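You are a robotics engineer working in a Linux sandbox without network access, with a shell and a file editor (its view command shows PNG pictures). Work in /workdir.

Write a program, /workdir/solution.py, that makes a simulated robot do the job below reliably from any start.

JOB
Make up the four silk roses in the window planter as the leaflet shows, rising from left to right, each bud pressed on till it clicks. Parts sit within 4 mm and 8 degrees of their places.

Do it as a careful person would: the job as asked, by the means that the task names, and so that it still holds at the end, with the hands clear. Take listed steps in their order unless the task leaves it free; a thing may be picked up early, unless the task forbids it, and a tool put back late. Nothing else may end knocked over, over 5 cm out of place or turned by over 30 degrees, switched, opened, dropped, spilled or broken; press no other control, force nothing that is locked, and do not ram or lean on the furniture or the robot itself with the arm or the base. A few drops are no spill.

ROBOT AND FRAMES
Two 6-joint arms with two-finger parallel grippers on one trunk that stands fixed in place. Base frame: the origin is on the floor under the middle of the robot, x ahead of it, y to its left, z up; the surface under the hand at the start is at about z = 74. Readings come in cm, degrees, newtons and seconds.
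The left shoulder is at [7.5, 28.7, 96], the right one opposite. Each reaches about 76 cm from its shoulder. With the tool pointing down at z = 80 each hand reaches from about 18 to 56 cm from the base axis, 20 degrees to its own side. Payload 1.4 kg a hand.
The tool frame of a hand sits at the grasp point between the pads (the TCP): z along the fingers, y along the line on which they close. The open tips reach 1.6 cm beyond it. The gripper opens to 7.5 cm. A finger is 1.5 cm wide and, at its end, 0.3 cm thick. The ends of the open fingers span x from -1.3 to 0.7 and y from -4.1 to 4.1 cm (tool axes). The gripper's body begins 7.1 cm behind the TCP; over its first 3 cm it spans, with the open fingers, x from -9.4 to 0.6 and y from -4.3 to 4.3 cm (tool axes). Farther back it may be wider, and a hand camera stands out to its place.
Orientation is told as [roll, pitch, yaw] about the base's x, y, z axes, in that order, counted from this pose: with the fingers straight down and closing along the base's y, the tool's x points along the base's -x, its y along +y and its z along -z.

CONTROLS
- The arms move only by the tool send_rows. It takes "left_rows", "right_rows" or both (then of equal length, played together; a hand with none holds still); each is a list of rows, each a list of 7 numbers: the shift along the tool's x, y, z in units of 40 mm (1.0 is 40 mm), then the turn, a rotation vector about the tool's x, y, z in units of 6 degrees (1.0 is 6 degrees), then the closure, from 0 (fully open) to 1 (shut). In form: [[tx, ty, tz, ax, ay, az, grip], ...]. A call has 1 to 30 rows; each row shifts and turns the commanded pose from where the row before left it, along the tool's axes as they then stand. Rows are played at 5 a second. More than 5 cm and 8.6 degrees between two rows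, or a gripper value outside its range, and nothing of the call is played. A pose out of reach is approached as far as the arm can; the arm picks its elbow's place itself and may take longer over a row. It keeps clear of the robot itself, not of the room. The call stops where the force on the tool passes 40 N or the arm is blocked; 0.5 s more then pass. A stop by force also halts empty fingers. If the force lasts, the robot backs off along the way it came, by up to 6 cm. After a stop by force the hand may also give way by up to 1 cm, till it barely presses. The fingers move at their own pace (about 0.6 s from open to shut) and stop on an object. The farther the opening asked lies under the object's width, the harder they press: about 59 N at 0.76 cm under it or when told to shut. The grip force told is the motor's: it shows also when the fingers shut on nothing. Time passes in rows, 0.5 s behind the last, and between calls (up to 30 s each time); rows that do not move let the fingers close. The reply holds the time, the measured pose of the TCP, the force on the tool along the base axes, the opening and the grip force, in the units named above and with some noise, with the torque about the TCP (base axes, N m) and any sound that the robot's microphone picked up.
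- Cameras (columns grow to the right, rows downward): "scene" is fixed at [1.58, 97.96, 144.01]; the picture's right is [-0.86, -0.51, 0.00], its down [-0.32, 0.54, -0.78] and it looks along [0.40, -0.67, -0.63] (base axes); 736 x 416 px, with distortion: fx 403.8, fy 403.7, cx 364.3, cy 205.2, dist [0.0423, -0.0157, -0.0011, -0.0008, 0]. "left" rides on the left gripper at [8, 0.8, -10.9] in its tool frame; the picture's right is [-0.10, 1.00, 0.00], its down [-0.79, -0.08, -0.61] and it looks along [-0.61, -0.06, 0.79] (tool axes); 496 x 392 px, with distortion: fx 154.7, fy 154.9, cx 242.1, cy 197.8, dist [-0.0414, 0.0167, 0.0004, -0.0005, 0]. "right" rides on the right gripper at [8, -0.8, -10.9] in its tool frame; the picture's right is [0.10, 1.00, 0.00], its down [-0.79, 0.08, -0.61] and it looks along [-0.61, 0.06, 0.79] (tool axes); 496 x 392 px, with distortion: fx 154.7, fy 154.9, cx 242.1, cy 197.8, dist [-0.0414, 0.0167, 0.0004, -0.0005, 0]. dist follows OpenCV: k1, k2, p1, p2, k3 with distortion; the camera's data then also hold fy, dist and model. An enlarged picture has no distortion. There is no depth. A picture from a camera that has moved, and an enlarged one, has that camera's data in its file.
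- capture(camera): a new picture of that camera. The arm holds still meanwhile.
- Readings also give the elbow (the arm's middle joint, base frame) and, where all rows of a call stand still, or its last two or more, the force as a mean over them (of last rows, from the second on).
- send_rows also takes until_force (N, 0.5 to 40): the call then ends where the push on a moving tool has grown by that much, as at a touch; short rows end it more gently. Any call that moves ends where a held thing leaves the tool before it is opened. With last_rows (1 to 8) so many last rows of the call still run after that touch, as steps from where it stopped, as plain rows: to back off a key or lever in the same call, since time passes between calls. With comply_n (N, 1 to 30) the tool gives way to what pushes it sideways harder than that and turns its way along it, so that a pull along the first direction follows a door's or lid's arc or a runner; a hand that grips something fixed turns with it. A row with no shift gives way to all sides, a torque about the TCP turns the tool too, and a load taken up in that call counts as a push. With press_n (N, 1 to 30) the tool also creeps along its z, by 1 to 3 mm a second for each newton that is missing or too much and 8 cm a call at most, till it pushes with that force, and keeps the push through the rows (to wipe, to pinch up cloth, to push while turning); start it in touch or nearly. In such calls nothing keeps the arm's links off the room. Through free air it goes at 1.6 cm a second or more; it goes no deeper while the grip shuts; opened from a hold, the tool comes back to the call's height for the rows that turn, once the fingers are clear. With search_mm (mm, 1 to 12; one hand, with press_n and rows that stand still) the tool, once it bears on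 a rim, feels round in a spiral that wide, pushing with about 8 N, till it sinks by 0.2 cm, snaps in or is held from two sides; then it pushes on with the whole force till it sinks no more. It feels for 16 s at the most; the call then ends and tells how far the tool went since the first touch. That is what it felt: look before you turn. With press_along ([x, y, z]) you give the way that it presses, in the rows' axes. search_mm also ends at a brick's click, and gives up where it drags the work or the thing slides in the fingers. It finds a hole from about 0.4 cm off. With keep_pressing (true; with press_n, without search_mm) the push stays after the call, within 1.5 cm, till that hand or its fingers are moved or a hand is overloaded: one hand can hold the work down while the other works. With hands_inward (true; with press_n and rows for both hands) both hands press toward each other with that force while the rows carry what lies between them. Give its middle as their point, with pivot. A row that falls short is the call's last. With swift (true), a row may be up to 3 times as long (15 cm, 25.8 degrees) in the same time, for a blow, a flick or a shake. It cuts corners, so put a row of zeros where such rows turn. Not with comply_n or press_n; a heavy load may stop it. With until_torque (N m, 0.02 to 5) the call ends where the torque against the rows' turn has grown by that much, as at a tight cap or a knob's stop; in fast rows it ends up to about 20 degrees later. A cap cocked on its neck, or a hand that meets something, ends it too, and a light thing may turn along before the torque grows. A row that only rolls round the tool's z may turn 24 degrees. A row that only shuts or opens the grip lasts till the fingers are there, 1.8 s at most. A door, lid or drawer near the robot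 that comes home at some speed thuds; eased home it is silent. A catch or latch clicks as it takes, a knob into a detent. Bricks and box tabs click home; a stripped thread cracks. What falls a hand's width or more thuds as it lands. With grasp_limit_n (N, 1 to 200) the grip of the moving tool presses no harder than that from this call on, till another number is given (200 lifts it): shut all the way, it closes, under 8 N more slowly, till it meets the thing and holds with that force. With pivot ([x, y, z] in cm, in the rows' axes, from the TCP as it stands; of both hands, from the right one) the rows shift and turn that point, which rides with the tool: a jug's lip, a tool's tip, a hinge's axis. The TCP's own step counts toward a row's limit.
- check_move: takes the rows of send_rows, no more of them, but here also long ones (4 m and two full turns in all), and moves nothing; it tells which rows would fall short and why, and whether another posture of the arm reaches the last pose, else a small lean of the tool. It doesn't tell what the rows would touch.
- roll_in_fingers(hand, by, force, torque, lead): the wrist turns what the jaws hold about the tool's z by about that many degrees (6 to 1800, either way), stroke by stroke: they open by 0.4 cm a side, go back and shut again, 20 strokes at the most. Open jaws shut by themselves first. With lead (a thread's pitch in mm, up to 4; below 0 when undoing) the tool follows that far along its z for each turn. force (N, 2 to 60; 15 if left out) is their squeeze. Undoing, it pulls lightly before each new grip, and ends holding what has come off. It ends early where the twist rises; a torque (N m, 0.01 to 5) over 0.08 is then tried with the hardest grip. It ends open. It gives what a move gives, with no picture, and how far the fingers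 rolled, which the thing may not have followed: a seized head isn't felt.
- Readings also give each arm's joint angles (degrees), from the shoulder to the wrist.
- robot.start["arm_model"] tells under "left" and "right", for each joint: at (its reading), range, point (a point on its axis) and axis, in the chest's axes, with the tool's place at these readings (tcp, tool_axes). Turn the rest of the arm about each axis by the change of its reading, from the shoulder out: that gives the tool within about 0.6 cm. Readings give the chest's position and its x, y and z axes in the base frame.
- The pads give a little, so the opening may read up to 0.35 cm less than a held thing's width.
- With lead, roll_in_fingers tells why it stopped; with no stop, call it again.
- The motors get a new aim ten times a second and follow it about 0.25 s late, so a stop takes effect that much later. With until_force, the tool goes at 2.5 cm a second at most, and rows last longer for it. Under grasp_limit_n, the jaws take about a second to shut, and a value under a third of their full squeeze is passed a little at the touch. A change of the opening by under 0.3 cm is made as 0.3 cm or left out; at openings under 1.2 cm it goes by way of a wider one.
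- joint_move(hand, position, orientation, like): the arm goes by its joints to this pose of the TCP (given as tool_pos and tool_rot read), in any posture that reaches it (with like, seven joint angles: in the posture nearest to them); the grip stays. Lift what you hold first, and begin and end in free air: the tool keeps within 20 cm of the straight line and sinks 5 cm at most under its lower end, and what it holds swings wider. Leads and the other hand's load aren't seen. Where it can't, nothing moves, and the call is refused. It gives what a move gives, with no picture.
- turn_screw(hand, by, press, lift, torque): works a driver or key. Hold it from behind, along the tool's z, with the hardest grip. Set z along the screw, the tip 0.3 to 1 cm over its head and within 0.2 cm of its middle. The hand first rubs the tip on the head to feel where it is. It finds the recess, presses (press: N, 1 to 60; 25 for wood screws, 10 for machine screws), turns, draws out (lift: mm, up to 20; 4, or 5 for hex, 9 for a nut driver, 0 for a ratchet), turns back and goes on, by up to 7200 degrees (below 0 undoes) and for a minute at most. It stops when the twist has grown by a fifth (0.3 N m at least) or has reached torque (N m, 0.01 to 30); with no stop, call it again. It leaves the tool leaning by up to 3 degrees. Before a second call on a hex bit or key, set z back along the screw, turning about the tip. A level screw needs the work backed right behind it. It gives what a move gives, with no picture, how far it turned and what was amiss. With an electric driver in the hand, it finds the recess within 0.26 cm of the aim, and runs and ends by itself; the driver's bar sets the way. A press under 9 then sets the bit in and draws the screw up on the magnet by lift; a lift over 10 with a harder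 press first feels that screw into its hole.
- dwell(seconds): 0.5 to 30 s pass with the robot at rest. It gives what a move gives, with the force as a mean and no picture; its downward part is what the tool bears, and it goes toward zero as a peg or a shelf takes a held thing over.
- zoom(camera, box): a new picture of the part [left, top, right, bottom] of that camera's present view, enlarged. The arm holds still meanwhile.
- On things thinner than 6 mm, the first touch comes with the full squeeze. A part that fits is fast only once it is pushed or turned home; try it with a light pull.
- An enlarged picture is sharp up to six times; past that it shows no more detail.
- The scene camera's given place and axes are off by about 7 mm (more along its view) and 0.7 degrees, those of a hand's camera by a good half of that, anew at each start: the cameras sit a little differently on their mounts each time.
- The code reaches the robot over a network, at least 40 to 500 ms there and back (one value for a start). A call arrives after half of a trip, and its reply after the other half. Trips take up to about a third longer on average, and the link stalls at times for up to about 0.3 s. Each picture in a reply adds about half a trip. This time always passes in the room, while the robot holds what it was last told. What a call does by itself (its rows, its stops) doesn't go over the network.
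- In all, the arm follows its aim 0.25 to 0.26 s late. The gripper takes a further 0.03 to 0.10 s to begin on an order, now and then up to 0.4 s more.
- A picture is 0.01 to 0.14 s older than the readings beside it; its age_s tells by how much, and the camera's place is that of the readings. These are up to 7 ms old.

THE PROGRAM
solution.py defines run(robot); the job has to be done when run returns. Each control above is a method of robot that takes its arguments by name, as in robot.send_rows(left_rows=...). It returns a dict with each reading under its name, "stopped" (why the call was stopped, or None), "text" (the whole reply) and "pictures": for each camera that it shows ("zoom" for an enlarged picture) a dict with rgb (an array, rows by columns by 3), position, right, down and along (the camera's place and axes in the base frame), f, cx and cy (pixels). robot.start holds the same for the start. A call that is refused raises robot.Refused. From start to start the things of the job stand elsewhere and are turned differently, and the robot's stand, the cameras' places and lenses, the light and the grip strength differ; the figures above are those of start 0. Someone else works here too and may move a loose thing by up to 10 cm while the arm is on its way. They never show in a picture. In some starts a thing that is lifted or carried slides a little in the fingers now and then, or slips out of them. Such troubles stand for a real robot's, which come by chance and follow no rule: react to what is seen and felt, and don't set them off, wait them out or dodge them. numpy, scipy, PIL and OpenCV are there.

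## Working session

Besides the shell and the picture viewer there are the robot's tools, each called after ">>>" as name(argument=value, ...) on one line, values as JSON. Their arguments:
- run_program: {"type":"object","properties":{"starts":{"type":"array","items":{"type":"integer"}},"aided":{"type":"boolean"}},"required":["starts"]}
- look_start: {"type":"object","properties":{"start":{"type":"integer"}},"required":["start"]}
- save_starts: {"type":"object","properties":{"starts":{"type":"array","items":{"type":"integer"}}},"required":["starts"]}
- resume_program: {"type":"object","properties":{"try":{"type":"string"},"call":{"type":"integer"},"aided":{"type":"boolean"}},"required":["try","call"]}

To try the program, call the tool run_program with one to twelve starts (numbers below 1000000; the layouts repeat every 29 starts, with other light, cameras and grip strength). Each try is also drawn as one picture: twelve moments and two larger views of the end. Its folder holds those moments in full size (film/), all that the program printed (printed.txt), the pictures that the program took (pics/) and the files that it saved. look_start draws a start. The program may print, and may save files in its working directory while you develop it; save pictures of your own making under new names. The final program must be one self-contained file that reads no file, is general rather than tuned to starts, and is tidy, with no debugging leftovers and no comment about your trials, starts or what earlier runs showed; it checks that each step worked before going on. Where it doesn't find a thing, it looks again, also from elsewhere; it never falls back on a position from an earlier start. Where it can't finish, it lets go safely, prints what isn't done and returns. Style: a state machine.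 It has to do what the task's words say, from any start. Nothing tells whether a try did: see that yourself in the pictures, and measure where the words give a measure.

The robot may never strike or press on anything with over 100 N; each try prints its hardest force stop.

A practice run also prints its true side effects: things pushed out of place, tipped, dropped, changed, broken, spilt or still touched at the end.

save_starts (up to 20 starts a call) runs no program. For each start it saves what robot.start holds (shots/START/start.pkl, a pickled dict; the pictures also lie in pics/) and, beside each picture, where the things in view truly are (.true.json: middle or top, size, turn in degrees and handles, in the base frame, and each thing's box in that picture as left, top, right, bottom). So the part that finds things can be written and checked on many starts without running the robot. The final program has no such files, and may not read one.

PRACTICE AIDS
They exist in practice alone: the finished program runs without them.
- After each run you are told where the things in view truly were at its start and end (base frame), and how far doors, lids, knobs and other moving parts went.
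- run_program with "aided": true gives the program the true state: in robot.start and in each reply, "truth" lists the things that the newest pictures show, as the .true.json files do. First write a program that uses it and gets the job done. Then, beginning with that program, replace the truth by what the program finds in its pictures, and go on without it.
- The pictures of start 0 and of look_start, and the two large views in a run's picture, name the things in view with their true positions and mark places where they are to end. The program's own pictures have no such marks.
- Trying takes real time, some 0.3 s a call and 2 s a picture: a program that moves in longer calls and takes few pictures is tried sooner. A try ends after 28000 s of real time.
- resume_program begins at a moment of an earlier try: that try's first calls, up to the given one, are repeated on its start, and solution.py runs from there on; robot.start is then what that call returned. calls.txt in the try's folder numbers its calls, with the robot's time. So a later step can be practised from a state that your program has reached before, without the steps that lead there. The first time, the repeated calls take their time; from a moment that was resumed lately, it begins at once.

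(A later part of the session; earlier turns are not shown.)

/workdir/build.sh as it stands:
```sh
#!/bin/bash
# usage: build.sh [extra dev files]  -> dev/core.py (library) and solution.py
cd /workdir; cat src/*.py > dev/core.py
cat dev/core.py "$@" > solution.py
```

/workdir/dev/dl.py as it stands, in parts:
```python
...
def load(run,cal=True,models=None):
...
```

```bash
cd /workdir; cat src/50_world.py; cat src/60_arm.py
```

```text
# ---------------------------------------------------------------------------------------------
# The map of the table
# ---------------------------------------------------------------------------------------------

class Block:
    """A box, from low to high in the frame T."""

    def __init__(self, T, low, high):
        self.T, self.low, self.high = T, np.array(low, float), np.array(high, float)
        self.corners = transform(T, corners(low, high))

    def distance(self, points):
        beyond = abs(transform(inverse(self.T), points) - (self.low + self.high) / 2) - (self.high - self.low) / 2
        return norm(np.maximum(beyond, 0)) + np.minimum(beyond.max(-1), 0)

    def crossed(self, starts, ends):
        """Whether the lines from starts to ends pass through it."""
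        starts, ends = transform(inverse(self.T), starts), transform(inverse(self.T), ends)
        a, b = ((side - starts) / (ends - starts + 1e-9) for side in (self.low, self.high))
        return np.maximum(np.minimum(a, b).max(-1), 0) < np.minimum(np.maximum(a, b).min(-1), 1)


@dataclass(eq=False)
class Part:
    shape: Shape
    colour: int
    T: np.ndarray = None                 # None while it is lost or in a hand
    rose: int = None                     # which rose it is part of, once it sits there

    def __str__(self):
        return COLOUR_NAMES[self.colour] + self.shape.name

    @property
    def middle(self):
        return transform(self.T, self.shape.middle)

    def pieces(self):
        return self.shape.pieces(self.colour)


STANDING = [1e-4, 1e-4, 0.3, 0.6, 0.6, 0.3]                        # spreads for fit_outline
LEANING = [1.5 * DEG, 1.5 * DEG, 1e-4, 0.5, 0.5, 0.15]
ANYHOW = [0.4, 0.4, 0.4, 0.6, 0.6, 0.6]
ROBOT_BLOCKS = [Block(np.eye(4), [-20, -42, 0], [15, 42, 87]), Block(np.eye(4), [-12, -8, 0], [8, 8, 200])]


def colour_share(labels, colour):
    """For labels (views by places), how far the views agree that each place has the colour."""
    yes = (labels == colour).sum(0)
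    no = ((labels == PLAIN) | (labels == WOOD) & (colour != WOOD)).sum(0)
    return yes / (yes + 1.5 * no + 0.8) * (yes > 1)


def plan_view(views, z, cell, low=WORK_LOW, high=WORK_HIGH):
    """A grid over the table at height z, and each view's labels on it."""
    x, y = np.meshgrid(*(np.arange(a, b, cell) for a, b in zip(low, high)), indexing="ij")
    grid = np.stack([x, y, np.full(x.shape, z)], -1)
    labels = np.full((len(views), *x.shape), HIDDEN, np.uint8)
    for view, own in zip(views, labels):
        to_camera = view.T[:3, :3].T @ np.array([cell * Y, cell * X, grid[0, 0] - view.eye]).T
        warped = cv2.warpPerspective(view.labels, view.K @ to_camera, x.shape[::-1], borderValue=HIDDEN,
                                     flags=cv2.INTER_NEAREST | cv2.WARP_INVERSE_MAP)
        depth = x * view.T[0, 2] + y * view.T[1, 2] + view.depth(z * Z)
        np.copyto(own, warped, where=(depth > 2) & (depth < 62))
    return grid, labels


def match_figure(share, grid, centres, half):
    """Finds rectangles of these half sizes and centres, in a row from left to right, in a plan view.

    Returns how well they stand out and their pose on the table.
    """
    cell = norm(grid[1, 0] - grid[0, 0])
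    steps = np.arange(-int(15 / cell), int(15 / cell) + 1) * cell
    offsets = np.stack(np.meshgrid(steps, steps, indexing="ij"), -1)
    best = -1, None
    for R in about(2, np.arange(-150, -29, 2) * DEG):
        beyond = np.min([np.maximum(*(abs(offsets @ R[:2, :2] - centre) - half).T).T for centre in centres], 0)
        inside, border = np.clip(0.5 - beyond / cell, 0, 1), (beyond > 0) & (beyond < 1.2)
        kernel = (inside / inside.sum() - 0.6 * border / border.sum()).astype(np.float32)
        scores = cv2.filter2D(share.astype(np.float32) ** 2, -1, kernel, borderType=cv2.BORDER_REPLICATE)
        if scores.max() > best[0]:
            best = scores.max(), pose(R, [*grid.reshape(-1, 3)[scores.argmax(), :2], TABLE_Z])
    return best


def best_views(views, point, count):
    """Views that show the point large, from directions that differ."""
    views = [view for view in views if view.label_at(point) != HIDDEN]
    merit = np.array([view.f ** 0.5 / norm(point - view.eye) for view in views])
    chosen = []
    while len(chosen) < min(count, len(views)):
        chosen.append(views[merit.argmax()])
        merit[merit.argmax()] = -1
        merit *= [min(0.3 + angle_between(view.eye - point, chosen[-1].eye - point), 1) for view in views]
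    return chosen


def guess_poses(shape, anchors, share, grid):
    """A few unlike poses, each with its score, in which the shape fills the places that have its colour."""
    cell, origin = norm(grid[1, 0, 0] - grid[0, 0, 0]), grid[0, 0, 0]
    turns, anchor = shape.attitudes(), shape.body[0].mean(0)
    strides = np.array(share.strides) // share.itemsize
    offsets = np.rint((shape.marrow - anchor) @ turns.swapaxes(1, 2) / cell).astype(int) @ strides
    scores = np.array([share.take(offsets + index, mode="clip").mean(1)
                       for index in np.rint((anchors - origin) / cell).astype(int) @ strides])
    poses, scores = pose(turns, anchors[scores.argmax(0)] - turns @ anchor), scores.max(0)
    lowest = poses[:, 2, 3] + (turns[:, 2] @ shape.skin.T).min(1) - TABLE_Z
    scores, guesses = scores * (lowest > -0.8) * (lowest < PLANTER_HEIGHT + 0.5), []
    for kind in (turns[:, 2, 2] > 0.999, turns[:, 2, 2] < -0.999, True, True, True):
        best = (scores * kind).argmax()
        guesses.append((scores[best], shape, poses[best]))
        scores = scores * (angle_between(turns[:, :, 2], turns[best, :, 2]) > 25 * DEG)
    return guesses


class World:
    """Where things are."""

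    def __init__(self):
        self.parts = [Part(shape, GREEN) for shape in STEMS + [SPRIG] * 4 + [CALYX] * 4]
        self.parts += [Part(shape, colour) for shape in (RING, BUD) for colour in ROSE_COLOURS]
        self.planter = self.rack = self.leaflet = None
        self.trays, self.pin_rows = [], []

    def placed(self, but=()):
        return [part for part in self.parts if part.T is not None and part not in but]

    def set_planter(self, T):
        for part in self.placed():
            if part.rose is not None:
                part.T = T @ inverse(self.planter.T) @ part.T
        self.planter = Block(T, [*-PLANTER_HALF, 0], [*PLANTER_HALF, PLANTER_HEIGHT])

    def clean(self, view, points, colours, but=(), around=1.0):
        """The view without what hides the points, or has one of the colours and lies behind them."""
        middle = points.mean(0)
        sight, size = middle - view.eye, norm(points - middle).max()
        cover = [block.corners for block in (self.planter, self.rack) if block.crossed(view.eye, points).any()]
        if {GREEN, YELLOW} & set(colours):
            cover.append(self.planter.corners[1::2])
        for part in self.placed(but):
            line = part.middle - view.eye
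            overlap = angle_between(line, sight) < part.shape.extent / norm(line) + (size + around) / norm(sight)
            if overlap and (part.colour in colours or norm(line) < norm(sight)):
                cover += [transform(part.T, piece.points) for piece in part.pieces()]
        return view.without(cover)

    def find_leaflet(self, spots):
        """The leaflet leans back by 30 degrees; most spots that the pictures share lie on its print."""
        spots = spots[(spots[:, 2] > TABLE_Z + 2) & (spots[:, 0] > 45)] - TABLE_Z * Z
        best = 0
        for R in about(2, np.arange(-45, 45, 0.5) * DEG) @ about(1, 30 * DEG):
            local = spots @ R
            depth = np.median(local[:, 0])
            flat = abs(local[:, 0] - depth) < 0.5
            if flat.sum() > max(best, 40):
                best, (right, left) = flat.sum(), np.percentile(local[flat, 1], [0.5, 99.5])
                half = max(left - right, 82 - (left - right)) / 2
                foot = R @ [depth, (left + right) / 2, depth * np.tan(30 * DEG)] + TABLE_Z * Z
                self.leaflet = Block(pose(R, foot), [-0.2, -half, -1], [8, half, 35])

    def find_rack(self, views):
        """Finds the rack by the row of stems in it."""
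        layers = [plan_view(views, TABLE_Z + z, 0.25) for z in (4.5, 5.5, 6.5, 8, 10)]
        share = np.mean([colour_share(labels, GREEN) for _, labels in layers], 0)
        score, T = match_figure(share, layers[0][0], RACK_HOLES[:, :2], 0.3)
        self.sc=score
        if score > 0.08:
            self.rack = Block(T, [*-RACK_HALF, 0], [*RACK_HALF, RACK_HEIGHT])

    def find_trays(self, views):
        grid, labels = plan_view(views, TABLE_Z + TRAY_HEIGHT, 0.3)
        share, self.trays = colour_share(labels, WOOD), []
        for half in TRAY_HALVES:
            for block in (self.rack, *self.trays):
                share[block.distance(grid) < 0.4] = 0
            score, T = match_figure(share, grid, [0], half)
            if score > 0.3:
                self.trays.append(Block(T, [*-half - 0.1, 0], [*half + 0.1, TRAY_HEIGHT]))

    def find_planter(self, views):
        """Finds the planter by its four brass sockets."""
        grid, labels = plan_view(views, TABLE_Z + PLANTER_HEIGHT, 0.3)
        brass = colour_share(np.where(labels == GREEN, PLAIN, labels), YELLOW)
        _, T = match_figure(brass, grid, SOCKETS[:, :2], 0.85)
        near = {view for socket in transform(T, SOCKETS[::3]) for view in best_views(views, socket, 4)}
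        fit = fit_outline(SOCKET_RIMS, T, [view for view in views if view in near], STANDING, slack=0.8)
        if fit.agreement > 0.45:
            self.set_planter(fit.T)
        return fit.agreement > 0.45

    def find_stems(self, views):
        """Finds which stem stands in which hole of the rack."""
        fits = []
        for hole in transform(self.rack.T, RACK_HOLES):
            line = hole + np.outer([4, 12, 19], Z)
            near = [self.clean(view, line, [GREEN]) for view in best_views(views, line[1], 6)]
            fits.append([fit_outline(above(stem.pieces(GREEN), RACK_HEIGHT), pose(np.eye(3), hole), near, LEANING)
                         for stem in STEMS])
        order = max(itertools.permutations(fits), key=lambda rows: sum(row[k].merit for k, row in enumerate(rows)))
        for k, row in enumerate(order):
            if row[k].agreement > 0.45:
                self.parts[k].T = row[k].T
                self.parts[k].dbg=row[k],near

    def forget_missing(self, views):
        """Forgets the places of loose parts that the views show to be bare."""
        for part in self.placed():
            if part.rose is None and part.shape not in STEMS:
                points = transform(part.T, part.shape.marrow[:30])
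                labels = np.array([self.clean(view, points, [part.colour], [part]).label_at(points)
                                   for view in best_views(views, part.middle, 4) if norm(view.eye - part.middle) < 50])
                if np.isin(labels, (PLAIN, WOOD)).sum() > 20 + 2.5 * (labels == part.colour).sum():
                    part.T = None

    def find_parts(self, views, held=()):
        """Looks in the views for all parts whose places aren't known."""
        for colour in (GREEN, *ROSE_COLOURS):
            lost = [part for part in self.parts if part.T is None and part.colour == colour and part not in held]
            for spot in self.unexplained(views, colour) if lost else ():
                while lost and self.recognise(views, spot, lost):
                    lost = [part for part in lost if part.T is None]

    def unexplained(self, views, colour):
        """Places where the views agree on the colour, though nothing known lies there."""
        known = [transform(part.T, piece.points) for part in self.placed() for piece in part.pieces()]
        views = [view.without([self.planter.corners, self.rack.corners, *known]) for view in views]
        share = 0
        for height in (0.5, 1.1, 2.0, 3.0, 5.7, 7.0):
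            grid, labels = plan_view(views, TABLE_Z + height, 0.35)
            share = np.maximum(share, colour_share(labels, colour) * (self.leaflet.distance(grid) > 0.8))
        share = ndimage.gaussian_filter(share, 0.7)
        peaks = (share > 0.42) & (share == ndimage.maximum_filter(share, 13))
        spots = []
        for spot in grid[peaks][np.argsort(-share[peaks])]:
            if all(norm(spot - other) > 2.5 for other in spots):
                spots.append(spot)
        return spots[:24]

    def recognise(self, views, spot, lost):
        """Tries the lost parts (all of one colour) in every attitude near the spot, and places the best."""
        colour, cell = lost[0].colour, 0.3
        shapes = list(dict.fromkeys(part.shape for part in lost))
        foot = np.r_[spot[:2], TABLE_Z + 0.6]
        views = [self.clean(view, np.array([foot + 3 * Z, foot + 8 * Z]), [colour], around=4)
                 for view in best_views(views, foot + 2 * Z, 10)]
        views = [view for view in views if not self.planter.crossed(view.eye, foot)]
        extent = max(shape.extent for shape in shapes)
        low, high = spot[:2] - 1.5 * extent - 2.5, spot[:2] + 1.5 * extent + 2.5
        bold = [view.thickened(colour, 0.18 * view.f / view.depth(foot)) for view in views]
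        layers = [plan_view(bold, TABLE_Z + z, cell, low, high) for z in np.arange(-0.6, 2 * extent + 6, cell)]
        grid = np.stack([places for places, _ in layers], 2)
        share = ndimage.gaussian_filter(np.stack([colour_share(labels, colour) for _, labels in layers], 2), 0.5)
        near = share * (norm(grid[..., :2] - spot[:2]) < 2.5)
        solid = grid[near > max(0.4, 0.8 * near.max())]
        if len(solid) < 3:
            return False
        guesses = [guess for shape in shapes for guess in guess_poses(shape, thinned(solid, 90), share, grid)]
        guesses = [guess for guess in guesses if guess[0] > max(0.3, 0.8 * max(g[0] for g in guesses))]
        fits = []
        guesses.sort(key=lambda guess: -guess[0])
        for _, shape, T in guesses:
            fits.append((self.fit_loose(shape, colour, T, views[:5]), shape))
        self.dbg.append((spot,[(round(g[0],2),g[1].name,round(f.agreement,2),round(f.merit,1),round(f.doubt,2)) for g,(f,_) in zip(guesses,fits)]))
        fits = [(fit, shape) for fit, shape in fits if fit.agreement > 0.55 and fit.doubt < 0.15]
        if fits:
            fit, shape = max(fits, key=lambda pair: pair[0].merit)
            part=next(part for part in lost if part.shape is shape);part.T = fit.T
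            part.dbg=fit,views
        return bool(fits)

    def fit_loose(self, shape, colour, T, views, but=()):
        """Fits a part that lies about; one that is nearly upright is taken to stand if it fits as well so."""
        views = [self.clean(view, transform(T, shape.marrow), [colour], but) for view in views]
        fit = fit_outline(shape.pieces(colour), T, views, ANYHOW, slack=min(0.2 * shape.extent, 0.8), steps=9)
        if shape not in STEMS and angle_between(fit.T[:3, 2], Z) < 12 * DEG:
            R = swing(fit.T[:3, 2], Z) @ fit.T[:3, :3]
            upright = pose(R, transform(fit.T, shape.middle) - shape.middle)
            standing = fit_outline(shape.pieces(colour), upright, views, STANDING, slack=0.2, steps=3)
            if standing.agreement > fit.agreement - 0.06:
                return standing
        return fit


# ---------------------------------------------------------------------------------------------
# Moving an arm
# ---------------------------------------------------------------------------------------------

class Trouble(Exception):
    """A step has not worked."""


DEAD_BAND = np.array([0.2, 0.52, 0.38, 0.32, 0.35, 0.3]) * DEG        # how far friction holds each joint back
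STIFFNESS = np.array([80.0, 80.0, 80.0, 10.0, 10.0, 10.0])            # N m per radian
PICTURE = np.array([496, 392])
WIDE_BOXES = ([0, 10, 248, 206], [248, 10, 496, 206])


class Arm:
    """One arm, moved by the true poses of its hand. It leads its aim by what friction holds back."""

    def __init__(self, robot, side):
        self.robot, self.side, self.model = robot, side, ArmModel(side)
        self.other = None
        self.read(robot.start)
        self.aim = self.q.copy()         # the joint angles of the commanded pose
        self.heading = np.zeros(6)       # the way that each joint last went
        self.trim = np.zeros(6)          # what is left of each joint's lag beyond its dead band
        self.closure = 1 - self.opening / FULL_OPEN

    def read(self, reply):
        R = Rotation.from_euler("xyz", reply[f"{self.side}_tool_rot"], degrees=True).as_matrix() @ TOOL_DOWN
        self.q = joints_for(self.side, pose(R, reply[f"{self.side}_tool_pos"]))
        self.force = np.array(reply.get(f"{self.side}_mean force", reply[f"{self.side}_ft_force"]))
        self.opening = reply[f"{self.side}_gripper_width"]
        self.heard = reply["text"].lower()

    @property
    def tool(self):
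        return self.model.tool(self.q)

    def play(self, aims, **options):
        for first in range(0, len(aims), 30):
            poses = forward(self.side, np.array([self.aim, *aims[first:first + 30]]))
            steps = inverse(poses[:-1]) @ poses[1:]
            rows = np.c_[steps[:, :3, 3] / 4, rotvec(steps[:, :3, :3]) / (6 * DEG),
                         np.full(len(steps), np.clip(self.closure, 0, 1))]
            reply = self.robot.send_rows(**{f"{self.side}_rows": rows.tolist()}, **options)
            self.aim = aims[first + len(rows) - 1]
            self.read(reply)
            self.other.read(reply)
            if reply["stopped"] or "out of reach" in self.heard:
                self.aim, self.heading, self.trim = self.q.copy(), np.zeros(6), np.zeros(6)
                raise Trouble(f"the {self.side} arm was stopped: {reply['stopped'] or 'out of reach'}")

    def follow(self, path, pace, learn=True):
        """Goes through joint readings at about pace (cm a row), and with learn takes up the lag that is left."""
        path = np.array([self.q, *path])
        poses = forward(self.side, path)
        steps = inverse(poses[:-1]) @ poses[1:]
        turns = np.maximum(norm(rotvec(steps[:, :3, :3])), abs(np.diff(path, axis=0)).max(1))
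        way = np.r_[0, np.cumsum(np.maximum(norm(steps[:, :3, 3]), turns / (1.8 * DEG)) + 1e-9)]
        s = np.linspace(0, 1, int(way[-1] / pace) + 3)
        s = s - 0.3 * np.sin(2 * np.pi * s) / (2 * np.pi)
        rows = np.array([np.interp(s * way[-1], way, joint) for joint in path.T]).T
        aims = []
        for row, step in zip(rows[1:], np.diff(rows, axis=0)):
            self.heading = np.where(abs(step) > 0.02 * DEG, np.sign(step), self.heading)
            aims.append(row + self.trim + self.heading * DEAD_BAND)
        self.play(aims)
        if learn:
            self.take_up(path[-1] - self.q)

    def take_up(self, lag):
        self.trim = np.clip(self.trim + lag, -1.2 * DEG, 1.2 * DEG)

    def line(self, T, pace=1.0, learn=True):
        self.follow(self.model.joints(straight(self.tool, T)), pace, learn)

    def zoom(self, box):
        picture = self.robot.zoom(camera=self.side, box=[int(round(b)) for b in box])["pictures"]["zoom"]
        return View(self.model, picture, self.opening, (self.other.model, self.other.q, self.other.opening))
```

```bash
cd /workdir; cat src/30_calib.py; cat dev/dl.py dev/rec.py dev/exp4.py dev/t_map.py dev/t2.py
```

```text
# ---------------------------------------------------------------------------------------------
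# Calibration
# ---------------------------------------------------------------------------------------------

WORK_LOW, WORK_HIGH = np.array([14.0, -54.0]), np.array([76.0, 90.0])


def balance_white(model, views):
    spots = lattice([22, -35, TABLE_Z], [58, 70, TABLE_Z], 1.0)
    colours = []
    for view in views:
        column, row = np.rint(view.project(spots[view.label_at(spots) != HIDDEN])).astype(int).T
        colours.append(view.rgb[row, column] + 1.0)
    colours = np.concatenate(colours)
    bright = colours[colours[:, 2] > np.percentile(colours[:, 2], 35)]
    model.white = np.median(bright / bright.mean(1, keepdims=True), axis=0)


def keypoints(view):
    """Two sets of (rays in the camera's frame, descriptors): of the picture, and of it seen from above."""
    sift = cv2.SIFT_create(nfeatures=600, contrastThreshold=0.008, enable_precise_upscale=True)
    grey = cv2.GaussianBlur(cv2.cvtColor(view.rgb, cv2.COLOR_RGB2GRAY), (0, 0), 0.7)
    usable = cv2.erode((view.labels != HIDDEN).astype(np.uint8), np.ones((41, 41)))
    usable = cv2.erode(usable, np.ones((13, 13)), borderValue=0)
    side, scale = 600, 0.12
    square = corners([0, 0], [side, side])
    local = (np.c_[(square - side / 2) * scale, np.full(4, TABLE_Z - view.eye[2])]) @ view.T[:3, :3]
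    to_camera = np.linalg.lstsq(np.c_[square, np.ones(4)], local, rcond=None)[0].T
    flags = cv2.INTER_LINEAR | cv2.WARP_INVERSE_MAP
    above = cv2.warpPerspective(grey, view.K @ to_camera, (side, side), flags=flags, borderMode=cv2.BORDER_REPLICATE)
    above_usable = cv2.warpPerspective(usable, view.K @ to_camera, (side, side), flags=flags)
    sets = []
    for image, mask, to_ray in ((grey, usable, np.linalg.inv(view.K)), (above, above_usable, to_camera)):
        found = [k for k in sift.detect(image, mask) if k.size < 14 and to_ray[2] @ [*k.pt, 1] > 0]
        if image is above:
            found = list({k.pt: k for k in found}.values())
            for k in found:
                k.angle = 0
        if len(found) < 3:
            sets.append(None)
            continue
        found, descriptors = sift.compute(image, found)
        rays = unit(np.array([[*k.pt, 1] for k in found]) @ to_ray.T)
        sets.append((rays, np.sqrt(descriptors / descriptors.sum(1, keepdims=True))))
    return sets


def match_views(views):
    """Rows of (view, other view, ray in the one, ray in the other) for spots seen in both."""
    sets = [keypoints(view) for view in views]
    rows = []
    for i, j in itertools.combinations(range(len(views)), 2):
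        if norm(views[i].eye - views[j].eye) < 3:
            continue
        for a, b in zip(sets[i], sets[j]):
            if a and b:
                distance = np.sqrt(np.maximum(2 - 2 * a[1] @ b[1].T, 0))
                nearest = distance.argmin(1)
                best, second = np.partition(distance, 1, axis=1)[:, :2].T
                mutual = distance.argmin(0)[nearest] == np.arange(len(nearest))
                good = np.flatnonzero(mutual & (best < 0.75 * second) & (best < 0.4))
                rows += [np.r_[i, j, a[0][k], b[0][nearest[k]]] for k in good]
    return np.array(rows)


def intersect_matches(views, matches):
    """For each match the angle by which its two rays miss each other, how far off they meet, and where."""
    cameras = np.zeros((len(views), 4, 4))
    for model in {view.model for view in views}:
        own = [i for i, view in enumerate(views) if view.model is model]
        cameras[own] = model.camera(np.array([views[i].q for i in own]))
    A, B = cameras[matches[:, 0].astype(int)], cameras[matches[:, 1].astype(int)]
    a = np.einsum("nij,nj->ni", A[:, :3, :3], matches[:, 2:5])
    b = np.einsum("nij,nj->ni", B[:, :3, :3], matches[:, 5:])
    base, across = B[:, :3, 3] - A[:, :3, 3], np.cross(a, b)
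    miss = (base * across).sum(1) / np.hypot(norm(np.cross(base, a)), norm(np.cross(base, b)))
    reach = (np.cross(base, b) * across).sum(1) / (norm(across) ** 2 + 1e-12)
    return miss, reach, A[:, :3, 3] + reach[:, None] * a, norm(across)


def calibrate_arms(models, views):
    """Fits the arms' errors so that the pictures agree. Returns how many matches agree for each arm."""
    matches = match_views(views)
    usual, spread = np.tile(ArmModel.USUAL, len(models)), np.tile(ArmModel.SPREAD, len(models))

    def residuals(errors):
        """The rays' misses, then how far each hand is from its reading in an ordinary posture."""
        for model, own in zip(models, np.split(errors, len(models))):
            model.set_errors(own)
        off = [(m.flange(JOINT_USUAL) - forward(m.side, JOINT_USUAL))[:3, 3] for m in models]
        return np.concatenate([intersect_matches(views, matches)[0], *off])

    errors = usual
    for step in range(24):
        noise = max(0.0012, 0.06 * 0.7 ** step)
        r = residuals(errors)
        if step % 8 == 0:
            miss, reach, _, _ = intersect_matches(views, matches)
            matches = matches[(abs(miss) < 6 * noise) & ((reach > 8) | (step == 0))]
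            _, pair, count = np.unique(matches[:, :2], axis=0, return_inverse=True, return_counts=True)
            share = 1 / (1 + count[pair] / 15)
            r = residuals(errors)
            J = np.array([(residuals(errors + nudge) - r) / 1e-5 for nudge in np.eye(len(errors)) * 1e-5]).T
        weight = np.r_[share / (noise * (1 + (r[:len(share)] / noise / 2) ** 2)) ** 2,
                       np.full(3 * len(models), 0.4 ** -2)]
        errors = errors - np.linalg.solve(J.T @ (J * weight[:, None]) + np.diag(spread ** -2.0),
                                          J.T @ (weight * r) + (errors - usual) / spread ** 2)
    matches = matches[abs(residuals(errors)[:len(matches)]) < 0.003]
    counts = [sum(views[int(i)].model is model for i in matches[:, :2].ravel()) for model in models]
    _, _, spots, parallax = intersect_matches(views, matches)
    return min(counts), spots[parallax > 0.2]


def levelling(spots):
    """The rigid motion that lays the plane under the lowest of the spots on the table."""
    middle = np.r_[(WORK_LOW + WORK_HIGH) / 2, TABLE_Z]
    on_table = ((spots[:, :2] > WORK_LOW + 6) & (spots[:, :2] < WORK_HIGH - 6)).all(1)
    near = spots[on_table & (abs(spots[:, 2] - TABLE_Z) < 3)] - middle
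    planes = lattice([-1.0, -0.3, -1.6], [1.0, 0.3, 1.6], 0.05) * [0.03, 0.03, 1]
    scores = []
    for batch in np.array_split(planes, 40):
        above = near[:, 2] - batch[:, :2] @ near[:, :2].T - batch[:, 2:]
        scores.append((np.exp(-(above / 0.12) ** 2) - (above < -0.25)).sum(1))
    slope_x, slope_y, height = planes[np.concatenate(scores).argmax()]
    R = swing([-slope_x, -slope_y, 1], Z)
    return pose(R, middle - R @ (middle + height * Z))


def calibrate_fingers(model, groups):
    """Finds the fingertips in the arm's own pictures; each group shows the same part of its view."""
    means = []
    for views in groups:
        mean = copy.copy(groups[0][0])
        mean.f, mean.centre, mean.size = views[0].f, views[0].centre, views[0].size
        mean.rgb = np.mean([view.rgb for view in views], 0).astype(np.uint8)
        grey = mean.rgb.mean(-1)
        mean.labels = np.where(grey < 0.68 * np.median(grey), DARK, PLAIN)
        means.append(mean)
    fingers = [Piece(points, DARK, 0.03) for points in finger_pieces(means[0].opening, TIP_SECTIONS)]
    fit = fit_outline(fingers, means[0].tool, means, [0.3 * DEG] * 3 + [0.4] * 3, slack=0.7, blur=0)
    if fit.agreement > 0.6:
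        model.fingers = inverse(model.flange(means[0].q)) @ fit.T


from core import *
import pickle,sys,time,json,glob
sys.path.insert(0,'..');from mont import mont
np.set_printoptions(precision=2,suppress=True,linewidth=220)
def records(run):
    out=[]
    with open(f'/workdir/runs/{run}/rec.pkl','rb') as f:
        while True:
            try: out.append(pickle.load(f))
            except Exception: return out
def rq(r,h): return joints_for(h,pose(Rotation.from_euler('xyz',r[h+'_tool_rot'],degrees=True).as_matrix()@TOOL_DOWN,r[h+'_tool_pos']))
def load(run,cal=True,models=None):
    if models is None:
        models={h:ArmModel(h) for h in SHOULDER}
        if cal:
            for h,(e,w,*f) in pickle.load(open(f'/workdir/dev/cal/{"L" if cal==2 else ""}{run}.pkl','rb')).items():
                models[h].set_errors(e);models[h].white=w
                if f: models[h].fingers=f[0]
    V=[]
    for n,(name,kw,r) in enumerate(records(run)):
        if 'left_tool_pos' in r: last=r
        if name=='zoom':
            h=kw['camera'];o='left' if h=='right' else 'right'
            v=View(models[h],r['pictures']['zoom'],last[h+'_gripper_width'],(models[o],rq(last,o),last[o+'_gripper_width']));v.n=n;v.box=kw['box'];V.append(v)
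    return models,V
def truth(s):
    seen={}
    for f in sorted(glob.glob(f'/workdir/shots/{s%29}/pics/*.true.json')):
        for t in json.load(open(f))['things']: seen[(t['name'],tuple(t['centre']))]=t
    return [seen[k] for k in sorted(seen)]
def tri(obs):
    A=np.zeros((3,3));b=np.zeros(3)
    for v,p in obs:
        d=v.rays(p);M=np.eye(3)-np.outer(d,d);A+=M;b+=M@v.eye
    x=np.linalg.solve(A,b);return x,np.array([norm(np.cross(x-v.eye,v.rays(p))) for v,p in obs])
def plane_view(v,o,ex,ey,w,h,s=60,grid=True):
    """warp picture onto plane o+a*ex+b*ey, a in w, b in h (b up)"""
    a,b=np.meshgrid(np.arange(w[0],w[1],1/s),np.arange(h[1],h[0],-1/s))
    px=v.project(o+a[...,None]*ex+b[...,None]*ey).astype(np.float32)
    im=cv2.remap(v.rgb[...,::-1].copy(),px[...,0],px[...,1],cv2.INTER_CUBIC);im=(255*(im/255.)**.7).astype(np.uint8)
    if grid:
        for x in np.arange(np.ceil(w[0]),w[1]):
            im[::3,int(round((x-w[0])*s))]=(255,255,0);cv2.putText(im,f'{x:.0f}',(int((x-w[0])*s)+2,10),0,.35,(0,0,255))
        for y in np.arange(np.floor(h[1]),h[0],-1):
            im[int(round((h[1]-y)*s)),::3]=(255,255,0);cv2.putText(im,f'{y:.0f}',(0,int((h[1]-y)*s)-2),0,.35,(0,0,255))
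    return im
def draw(v,pieces,T,c=None,r=None,size=200,col=(0,0,255)):
    P=transform(T,np.concatenate([p.points for p in pieces]))
    c=(P.min(0)+P.max(0))/2 if c is None else c
    r=r or norm(P-c).max()*1.2
    s=size/2/(r*v.f/max(v.depth(c),1));p=v.project(c);up=unit(v.project(c+0.3*Z+0.02*X)-p);R=np.array([[-up[1],up[0]],[-up[0],-up[1]]])*s
    A=np.c_[R,size/2-R@p]
    src=v.rgb[...,::-1].copy();src[v.labels==HIDDEN,0]=np.minimum(src[v.labels==HIDDEN,0],215)+40
    im=cv2.warpAffine(src,A,(size,size),flags=cv2.INTER_CUBIC);im=(255*(im/255.)**.75).astype(np.uint8)
    pts=outline(v,pieces,T)[0]
    for q in v.project(pts)@A[:,:2].T+A[:,2]:
        x,y=np.rint(q).astype(int)
        if 0<=x<size and 0<=y<size: im[y,x]=col if pieces[0].colour not in(RED,PINK) else (255,255,0)
    return im
def text(im,t,y=10): cv2.putText(im,t,(2,y),0,.38,(255,0,0));return im
def true_pose(t,shape):
    return pose(about(2,t['yaw']*DEG),np.array(t['centre'])-shape.middle)


import pickle as _pk, traceback as _tb, time as _time
class Rec:
    """records calls and replies"""
    def __init__(s,robot): s.robot=robot;s.start=robot.start;s.Refused=robot.Refused;s.n=0;s.f=open('rec.pkl','wb');s.t=robot.start.get('time',0);_pk.dump(('start',{},robot.start),s.f)
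    def __getattr__(s,name):
        def call(**kw):
            r=getattr(s.robot,name)(**kw);s.n+=1;s.t=r.get('time',s.t);_pk.dump((name,kw,r),s.f);s.f.flush();return r
        return call
SURVEY={'left':[(40,15,80,65,20,35),(55,25,70,65,15,80),(60,10,85,75,0,0),(35,30,60,80,5,-35),(45,20,80,50,-15,-40),(70,-10,120,65,35,-70),(20,-20,130,20,-20,-65),(-15,25,90,30,40,-75),(-45,20,80,70,-35,-85),(-30,-5,95,80,-20,-40),(-55,15,90,75,-40,85),(0,-20,120,55,25,80),(-20,5,120,35,0,-20),(30,0,125,45,10,55)],
 'right':[(-70, -15, 125, 80, -40, 80),(-25,10,85,70,0,0), (-45, -15, 115, 60, -25, -80),(-15, 0, 95, 75, -30, -25), (30, -15, 125, 20, -25, -80), (30, 30, 60, 65, -40, -90),(40, 35, 65, 75, 35, -70),(60, -20, 125, 75, 25, -60), (55, 5, 95, 70, 40, 85), (45, 5, 110, 15, 30, 75),(35, 30, 65, 75, -5, 75),(20,40,85,35,0,0),(0,15,115,35,-10,-30)]}
PARK={'left':(60,-20,110,60,0,0),'right':(-40,-20,110,60,0,0)}
def run(robot):
    robot=Rec(robot);log=[]
    L,R=Arm(robot,'left'),Arm(robot,'right');L.other=R;R.other=L
    def go(a,q): a.follow(np.linspace(a.q,q,20)[1:],3.0)
    go(R,np.array(PARK['right'])*DEG)
    for a in (L,R):
        for q in SURVEY[a.side]:
            go(a,np.array(q)*DEG);log.append(('s',a.side,np.array(q)*DEG-a.q,a.trim))
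            for b in WIDE_BOXES: a.zoom(b)
        go(a,np.array(PARK[a.side])*DEG)
        for az,r,ph,yaw,st in ((10,34,15,0,.5),(-20,46,35,10,.5),(15,40,25,-20,.3)):
            T=pose(about(2,(az+yaw)*DEG)@about(1,-ph*DEG)@TOOL_DOWN,SHOULDER[a.side]+about(2,az*DEG)@[r,0,3])
            go(a,a.model.joints(shifted(T,3*Z)))
            for k in range(6):
                G=shifted(T,(3-st*(k+1))*Z);a.line(G,.4);log.append(('d',a.side,k,st,(a.tool-G)[:3,3]@about(2,az*DEG),a.model.joints(G)-a.q))
        go(a,np.array(PARK[a.side])*DEG)
    _pk.dump(log,open('log.pkl','wb'))
from dl import *
for s in map(int,sys.argv[1:]):
    run=f'009_start{s}';models,V=load(run,2);P=np.load(f'cal/L{run}.npy');t=time.process_time()
    W=World();W.dbg=[];W.find_leaflet(P);W.find_wood(V);f=W.find_planter(V);W.find_stems(V);W.find_parts(V)
    TR=truth(s);E=[];bad=[]
    for tr in TR:
        c=np.array(tr['centre'])
        if 'planter' in tr['name']: E.append(W.planter.T[:3,3]+2.5*Z-c);continue
        P=[p for p in W.placed() if str(p)==tr['name'].replace('rose ','')]
        p=min(P,key=lambda p:norm(p.middle-c)) if P else None
        if p is None or norm(p.middle-c)>1.2 or abs(angle_between(p.T[:3,2],Z)/DEG-tr['tilt'])>7: bad.append((tr['name'],tr['centre'],tr['tilt'],p and (p.middle,round(angle_between(p.T[:3,2],Z)/DEG))))
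        else: E.append(p.middle-c)
    E=np.array(E)
    print(s,round(W.sc,2),f'{time.process_time()-t:.0f}s',len(W.dbg),E.mean(0),E.std(0),'minagr',round(min(p.dbg[0].agreement for p in W.placed()),2),'lost',[str(p) for p in W.parts if p.T is None],'BAD',bad,'buds',[(round(angle_between(p.T[:3,2],Z)/DEG),round(float(p.middle[2]),1)) for p in W.placed() if p.shape is BUD])
    ims=[text(draw(p.dbg[1][0],p.pieces(),p.T,size=150),f'{s} {p} {p.dbg[0].agreement:.2f}') for p in W.placed()]
    pickle.dump((ims,W.dbg),open(f'/tmp/map{s}.pkl','wb'))
    for b in bad:
        c=np.array(b[1])+E.mean(0)
        cv2.imwrite(f'/tmp/bad{s}_{int(c[1])}.png',np.hstack([text(draw(W.clean(v,c[None],[GREEN]),[Piece(lathe([(.05,0)]),GREEN,0)],pose(np.eye(3),c),r=5 if 'sprig' in b[0] else 2.5,size=130),f'{s}') for v in best_views(V,c,5)]))
        for sp,g in W.dbg:
            if norm(sp[:2]-c[:2])<3: print(s,'   ',sp[:2],' '.join(f'{a[1][-5:]}:{a[0]:.2f}/{a[2]:.2f}/{a[4]:.2f}' for a in g))
import sys;sys.path.insert(0,'..')
from solution import *
import pickle
class F:
    Refused=Exception
    def __init__(s):
        s.start=pickle.load(open('../shots/0/start.pkl','rb'));s.T={h:pose(Rotation.from_euler('xyz',s.start[h+'_tool_rot'],degrees=True).as_matrix()@TOOL_DOWN,s.start[h+'_tool_pos']) for h in SHOULDER};s.n=0;s.mx=np.zeros(2);s.low=[]
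    def send_rows(s,**kw):
        r=dict(s.start)
        for h in SHOULDER:
            for row in kw.get(h+'_rows',[]):
                row=np.array(row);s.mx=np.maximum(s.mx,[norm(row[:3])*4,norm(row[3:6])*6]);s.T[h]=s.T[h]@pose(rot(row[3:6]*6*DEG),row[:3]*4);s.n+=1
                P=transform(s.T[h],np.concatenate(gripper_pieces(7.5)));P=P[(P[:,0]>39)&(P[:,1]>17)]
                if len(P): s.low.append(P[:,2].min())
            r[h+'_tool_pos']=s.T[h][:3,3];r[h+'_tool_rot']=Rotation.from_matrix(s.T[h][:3,:3]@TOOL_DOWN).as_euler('xyz',degrees=True)
        return r
Arm.zoom=lambda *a:0
f=F();print(list(f.start));run(f);print(f.n,f.mx,min(f.low))
```

View /workdir/pics/leaflet.png

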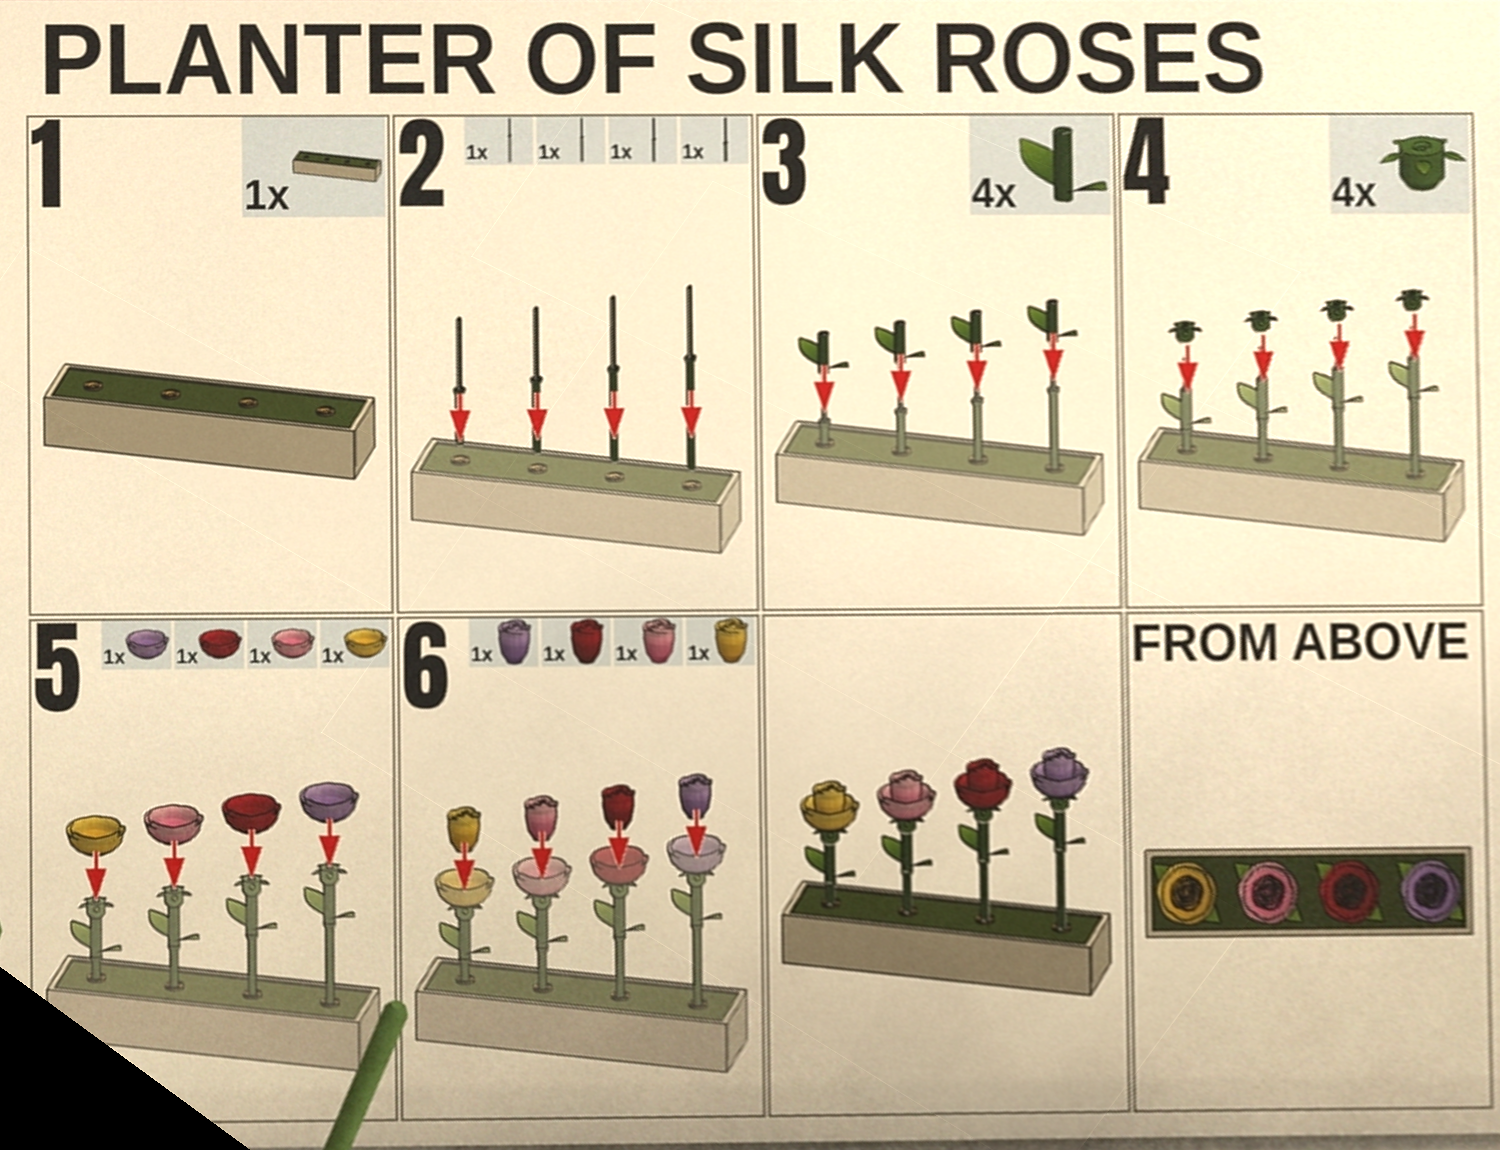

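View /workdir/start0/pics/000_scene.png

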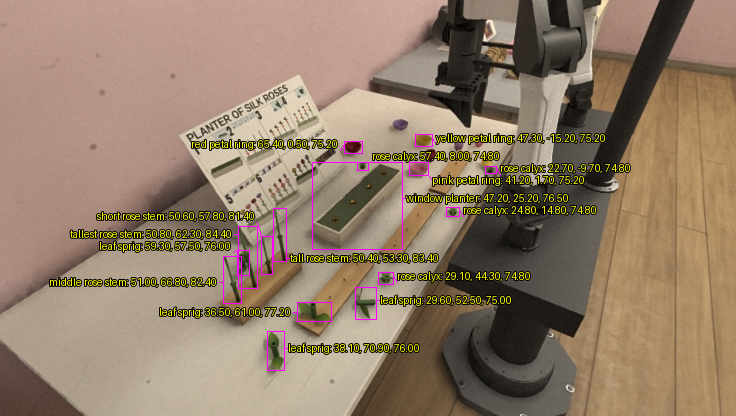

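```bash
cd /workdir; ./build.sh; cd dev; sed -i 's/W.find_wood(V);/W.find_rack(V);W.find_trays(V);/' t_map.py; rm -f /tmp/bad*.png; export OMP_NUM_THREADS=1; (python t_map.py {0..5} & python t_map.py {6..11}; wait) | sort -n -s; ls /tmp/bad*
```

```text
0 0.27 10s 16 [ 0.11 -0.03 -0.07] [0.18 0.14 0.08] minagr 0.48 lost [] BAD [] buds [(147, 76.3), (0, 75.8), (0, 75.8), (0, 75.9)]
1 0.28 12s 18 [-0.37 -0.   -0.04] [0.09 0.11 0.13] minagr 0.56 lost ['middle stem', 'calyx'] BAD [('middle rose stem', [55.4, 59.4, 82.4], 0, None), ('red petal ring', [61.5, 17.3, 75.2], 0, (array([61.17, 17.3 , 76.31]), 178)), ('rose calyx', [34.6, 46.4, 74.8], 53, (array([36.53, 13.34, 74.89]), 0))] buds [(0, 75.9), (78, 75.4), (90, 75.6), (0, 75.8)]
1     [55.3 59.4]  stem:0.53/0.34/0.60  stem:0.51/0.34/0.20 calyx:0.46/0.20/0.15 calyx:0.45/0.19/0.14
1     [61.95 17.4 ]  ring:0.81/0.85/0.05  ring:0.78/0.85/0.05  ring:0.77/0.85/0.05  ring:0.75/0.85/0.05
1     [34.3  46.45] calyx:0.59/0.50/0.04 calyx:0.58/0.29/0.05 calyx:0.57/0.54/0.04
2 0.38 11s 18 [-0.36  0.09 -0.05] [0.09 0.1  0.09] minagr 0.57 lost [] BAD [] buds [(0, 77.1), (0, 77.1), (0, 75.9), (0, 75.7)]
3 0.46 11s 17 [-0.28  0.11 -0.1 ] [0.14 0.06 0.12] minagr 0.64 lost [] BAD [] buds [(0, 77.1), (0, 77.0), (0, 75.9), (0, 75.7)]
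4 0.47 10s 17 [-0.28  0.02 -0.06] [0.08 0.06 0.13] minagr 0.66 lost [] BAD [] buds [(0, 77.1), (0, 75.9), (0, 75.9), (0, 75.9)]
5 0.33 13s 17 [-0.15 -0.03 -0.15] [0.12 0.06 0.09] minagr 0.55 lost ['middle stem'] BAD [('middle rose stem', [48.2, 53.7, 82.4], 0, None)] buds [(0, 75.9), (0, 75.9), (0, 75.9), (0, 77.1)]
5     [48.3 53.8]  stem:0.49/0.52/0.11  stem:0.43/0.29/0.13
6 0.38 11s 16 [ 0.02  0.09 -0.13] [0.14 0.06 0.1 ] minagr 0.63 lost ['red bud'] BAD [] buds [(0, 75.9), (0, 75.9), (0, 77.1)]
7 0.4 9s 16 [-0.37  0.11 -0.14] [0.09 0.13 0.15] minagr 0.65 lost [] BAD [] buds [(0, 77.1), (0, 76.0), (0, 76.0), (89, 75.5)]
8 0.42 10s 16 [-0.29  0.13 -0.09] [0.08 0.1  0.09] minagr 0.62 lost ['red bud'] BAD [] buds [(0, 75.9), (84, 75.5), (0, 75.8)]
9 0.49 10s 16 [-0.58 -0.12 -0.05] [0.08 0.14 0.1 ] minagr 0.7 lost ['red bud', 'violet bud'] BAD [] buds [(0, 75.8), (0, 75.7)]
10 0.32 10s 16 [-0.26 -0.04  0.01] [0.16 0.09 0.07] minagr 0.58 lost [] BAD [] buds [(0, 77.1), (90, 75.4), (0, 75.9), (0, 77.1)]
11 0.42 11s 16 [0.01 0.07 0.01] [0.11 0.08 0.08] minagr 0.56 lost [] BAD [] buds [(0, 75.8), (0, 75.8), (89, 75.6), (0, 75.8)]
/tmp/bad1_17.png
/tmp/bad1_46.png
/tmp/bad1_59.png
/tmp/bad5_53.png
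```

```bash
cd /workdir/dev; cat > /tmp/a.py <<'E'
import pickle,sys,numpy as np
np.set_printoptions(precision=1,suppress=True)
for s in (6,8,9):
    ims,d=pickle.load(open(f'/tmp/map{s}.pkl','rb'))
    for sp,g in d[8:]: print(s,sp[:2],' '.join(f'{a[1][-5:]}:{a[0]:.2f}/{a[2]:.2f}/{a[4]:.2f}' for a in g))
E
python /tmp/a.py; python -c "
import cv2,numpy as np,glob
cv2.imwrite('/workdir/pics/m.png',cv2.resize(np.vstack([cv2.imread(f) for f in sorted(glob.glob('/tmp/bad*.png'))]),None,fx=1.5,fy=1.5))"
```

```text
6 [ 58.8 -21.4] bud:0.90/0.33/0.06 bud:0.90/0.28/0.07 bud:0.90/0.25/0.08 bud:0.87/0.20/0.09 bud:0.86/0.35/0.08  ring:0.85/0.88/0.04  ring:0.84/0.63/0.06  ring:0.83/0.89/0.04  ring:0.78/0.89/0.04  ring:0.75/0.78/0.05
6 [28.3 -6.4] bud:0.84/0.61/0.04 bud:0.82/0.51/0.03 bud:0.81/0.93/0.02 bud:0.81/0.92/0.02 bud:0.80/0.55/0.04
6 [ 49.3 -10.9] bud:0.85/0.25/0.06 bud:0.85/0.38/0.05 bud:0.84/0.25/0.07  ring:0.82/0.74/0.05  ring:0.82/0.90/0.04  ring:0.82/0.76/0.05 bud:0.81/0.26/0.07  ring:0.80/0.75/0.05 bud:0.77/0.37/0.07  ring:0.70/0.90/0.04
6 [ 26.2 -22.1] bud:0.82/0.64/0.04 bud:0.80/0.89/0.02 bud:0.79/0.63/0.03 bud:0.78/0.90/0.02 bud:0.77/0.50/0.04
6 [43.7  3.8] bud:0.83/0.47/0.04 bud:0.82/0.41/0.05 bud:0.80/0.34/0.04 bud:0.79/0.42/0.04 bud:0.76/0.47/0.04
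6 [ 50.4 -21.4] bud:0.86/0.41/0.06 bud:0.86/0.41/0.06 bud:0.86/0.32/0.05  ring:0.84/0.77/0.05  ring:0.84/0.77/0.05 bud:0.83/0.29/0.05  ring:0.81/0.89/0.04  ring:0.81/0.39/0.07 bud:0.80/0.18/0.08  ring:0.73/0.88/0.04
6 [60.9 -6.7] bud:0.88/0.39/0.07 bud:0.88/0.23/0.11 bud:0.88/0.33/0.09 bud:0.82/0.30/0.08  ring:0.82/0.53/0.10  ring:0.81/0.71/0.06 bud:0.81/0.40/0.07  ring:0.80/0.74/0.06  ring:0.80/0.76/0.06  ring:0.76/0.87/0.05
6 [ 37.8 -14.1] bud:0.80/0.87/0.02 bud:0.79/0.49/0.03 bud:0.78/0.47/0.03 bud:0.77/0.54/0.04 bud:0.77/0.44/0.04
8 [58.4  2. ] bud:0.92/0.30/0.09 bud:0.92/0.42/0.07 bud:0.92/0.36/0.08 bud:0.90/0.41/0.06  ring:0.88/0.90/0.05 bud:0.88/0.32/0.07  ring:0.85/0.91/0.05  ring:0.85/0.77/0.05  ring:0.84/0.75/0.05  ring:0.84/0.78/0.05
8 [24.1 -2.2] bud:0.84/0.63/0.03 bud:0.83/0.44/0.03 bud:0.83/0.96/0.02 bud:0.82/0.48/0.03 bud:0.78/0.96/0.02
8 [44.4  0.3] bud:0.87/0.28/0.05 bud:0.87/0.22/0.06 bud:0.87/0.31/0.04  ring:0.83/0.78/0.04 bud:0.83/0.20/0.08  ring:0.82/0.78/0.04  ring:0.81/0.93/0.03  ring:0.80/0.92/0.03 bud:0.80/0.18/0.09  ring:0.73/0.92/0.03
8 [ 25.9 -23.2] bud:0.82/0.78/0.03 bud:0.82/0.68/0.04 bud:0.81/0.55/0.03 bud:0.80/0.47/0.04 bud:0.79/0.51/0.03
8 [37.1  0.6] bud:0.82/0.41/0.03 bud:0.81/0.44/0.03 bud:0.80/0.40/0.04 bud:0.80/0.53/0.03 bud:0.79/0.49/0.04
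8 [ 33.2 -27.4]  ring:0.88/0.82/0.04  ring:0.86/0.84/0.04  ring:0.86/0.81/0.04 bud:0.85/0.23/0.08 bud:0.85/0.20/0.06 bud:0.85/0.23/0.05 bud:0.84/0.19/0.07  ring:0.81/0.82/0.04 bud:0.78/0.27/0.05  ring:0.71/0.92/0.03
8 [ 57.  -18.6] bud:0.88/0.41/0.06 bud:0.87/0.32/0.08 bud:0.87/0.33/0.08 bud:0.81/0.18/0.14 bud:0.81/0.33/0.10  ring:0.80/0.90/0.05  ring:0.80/0.81/0.06  ring:0.80/0.52/0.09  ring:0.79/0.90/0.05  ring:0.76/0.89/0.05
8 [ 33.9 -12.3] bud:0.85/0.92/0.02 bud:0.83/0.49/0.03 bud:0.83/0.65/0.03 bud:0.83/0.63/0.03 bud:0.82/0.50/0.03
9 [49.3  4.8] bud:0.92/0.27/0.10 bud:0.92/0.10/0.13 bud:0.92/0.15/0.09 bud:0.90/0.30/0.06 bud:0.90/0.26/0.06  ring:0.84/0.92/0.03  ring:0.84/0.92/0.03  ring:0.84/0.53/0.06  ring:0.81/0.92/0.03  ring:0.80/0.76/0.04
9 [21.  -6.7] bud:0.84/0.42/0.04 bud:0.84/0.61/0.04 bud:0.84/0.44/0.04 bud:0.83/0.93/0.02 bud:0.81/0.59/0.04
9 [39.2 -6. ] bud:0.86/0.23/0.04 bud:0.86/0.30/0.04 bud:0.86/0.24/0.06  ring:0.85/0.66/0.04 bud:0.84/0.24/0.04  ring:0.83/0.74/0.03  ring:0.83/0.76/0.03  ring:0.83/0.92/0.03 bud:0.81/0.29/0.06  ring:0.79/0.92/0.03
9 [ 37.1 -21.1] bud:0.83/0.89/0.03 bud:0.83/0.64/0.04 bud:0.80/0.64/0.03 bud:0.79/0.89/0.03 bud:0.78/0.64/0.04
9 [31.1 13.6] bud:0.80/0.49/0.05 bud:0.80/0.47/0.06 bud:0.80/0.45/0.05 bud:0.76/0.45/0.06 bud:0.74/0.46/0.06
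9 [19.9  2.4] bud:0.84/0.37/0.05 bud:0.84/0.31/0.05 bud:0.83/0.21/0.05  ring:0.82/0.83/0.03  ring:0.80/0.85/0.03  ring:0.79/0.84/0.03  ring:0.79/0.85/0.03 bud:0.78/0.30/0.07 bud:0.76/0.39/0.05  ring:0.69/0.96/0.03
9 [ 24.8 -27. ]  ring:0.80/0.84/0.04  ring:0.79/0.76/0.05  ring:0.77/0.81/0.04 bud:0.77/0.23/0.05  ring:0.77/0.82/0.04 bud:0.75/0.33/0.06 bud:0.75/0.24/0.04 bud:0.74/0.33/0.04 bud:0.66/0.14/0.06
9 [ 22.  -18.3] bud:0.84/0.46/0.05 bud:0.82/0.49/0.05 bud:0.82/0.48/0.05 bud:0.79/0.42/0.04 bud:0.79/0.38/0.05
```

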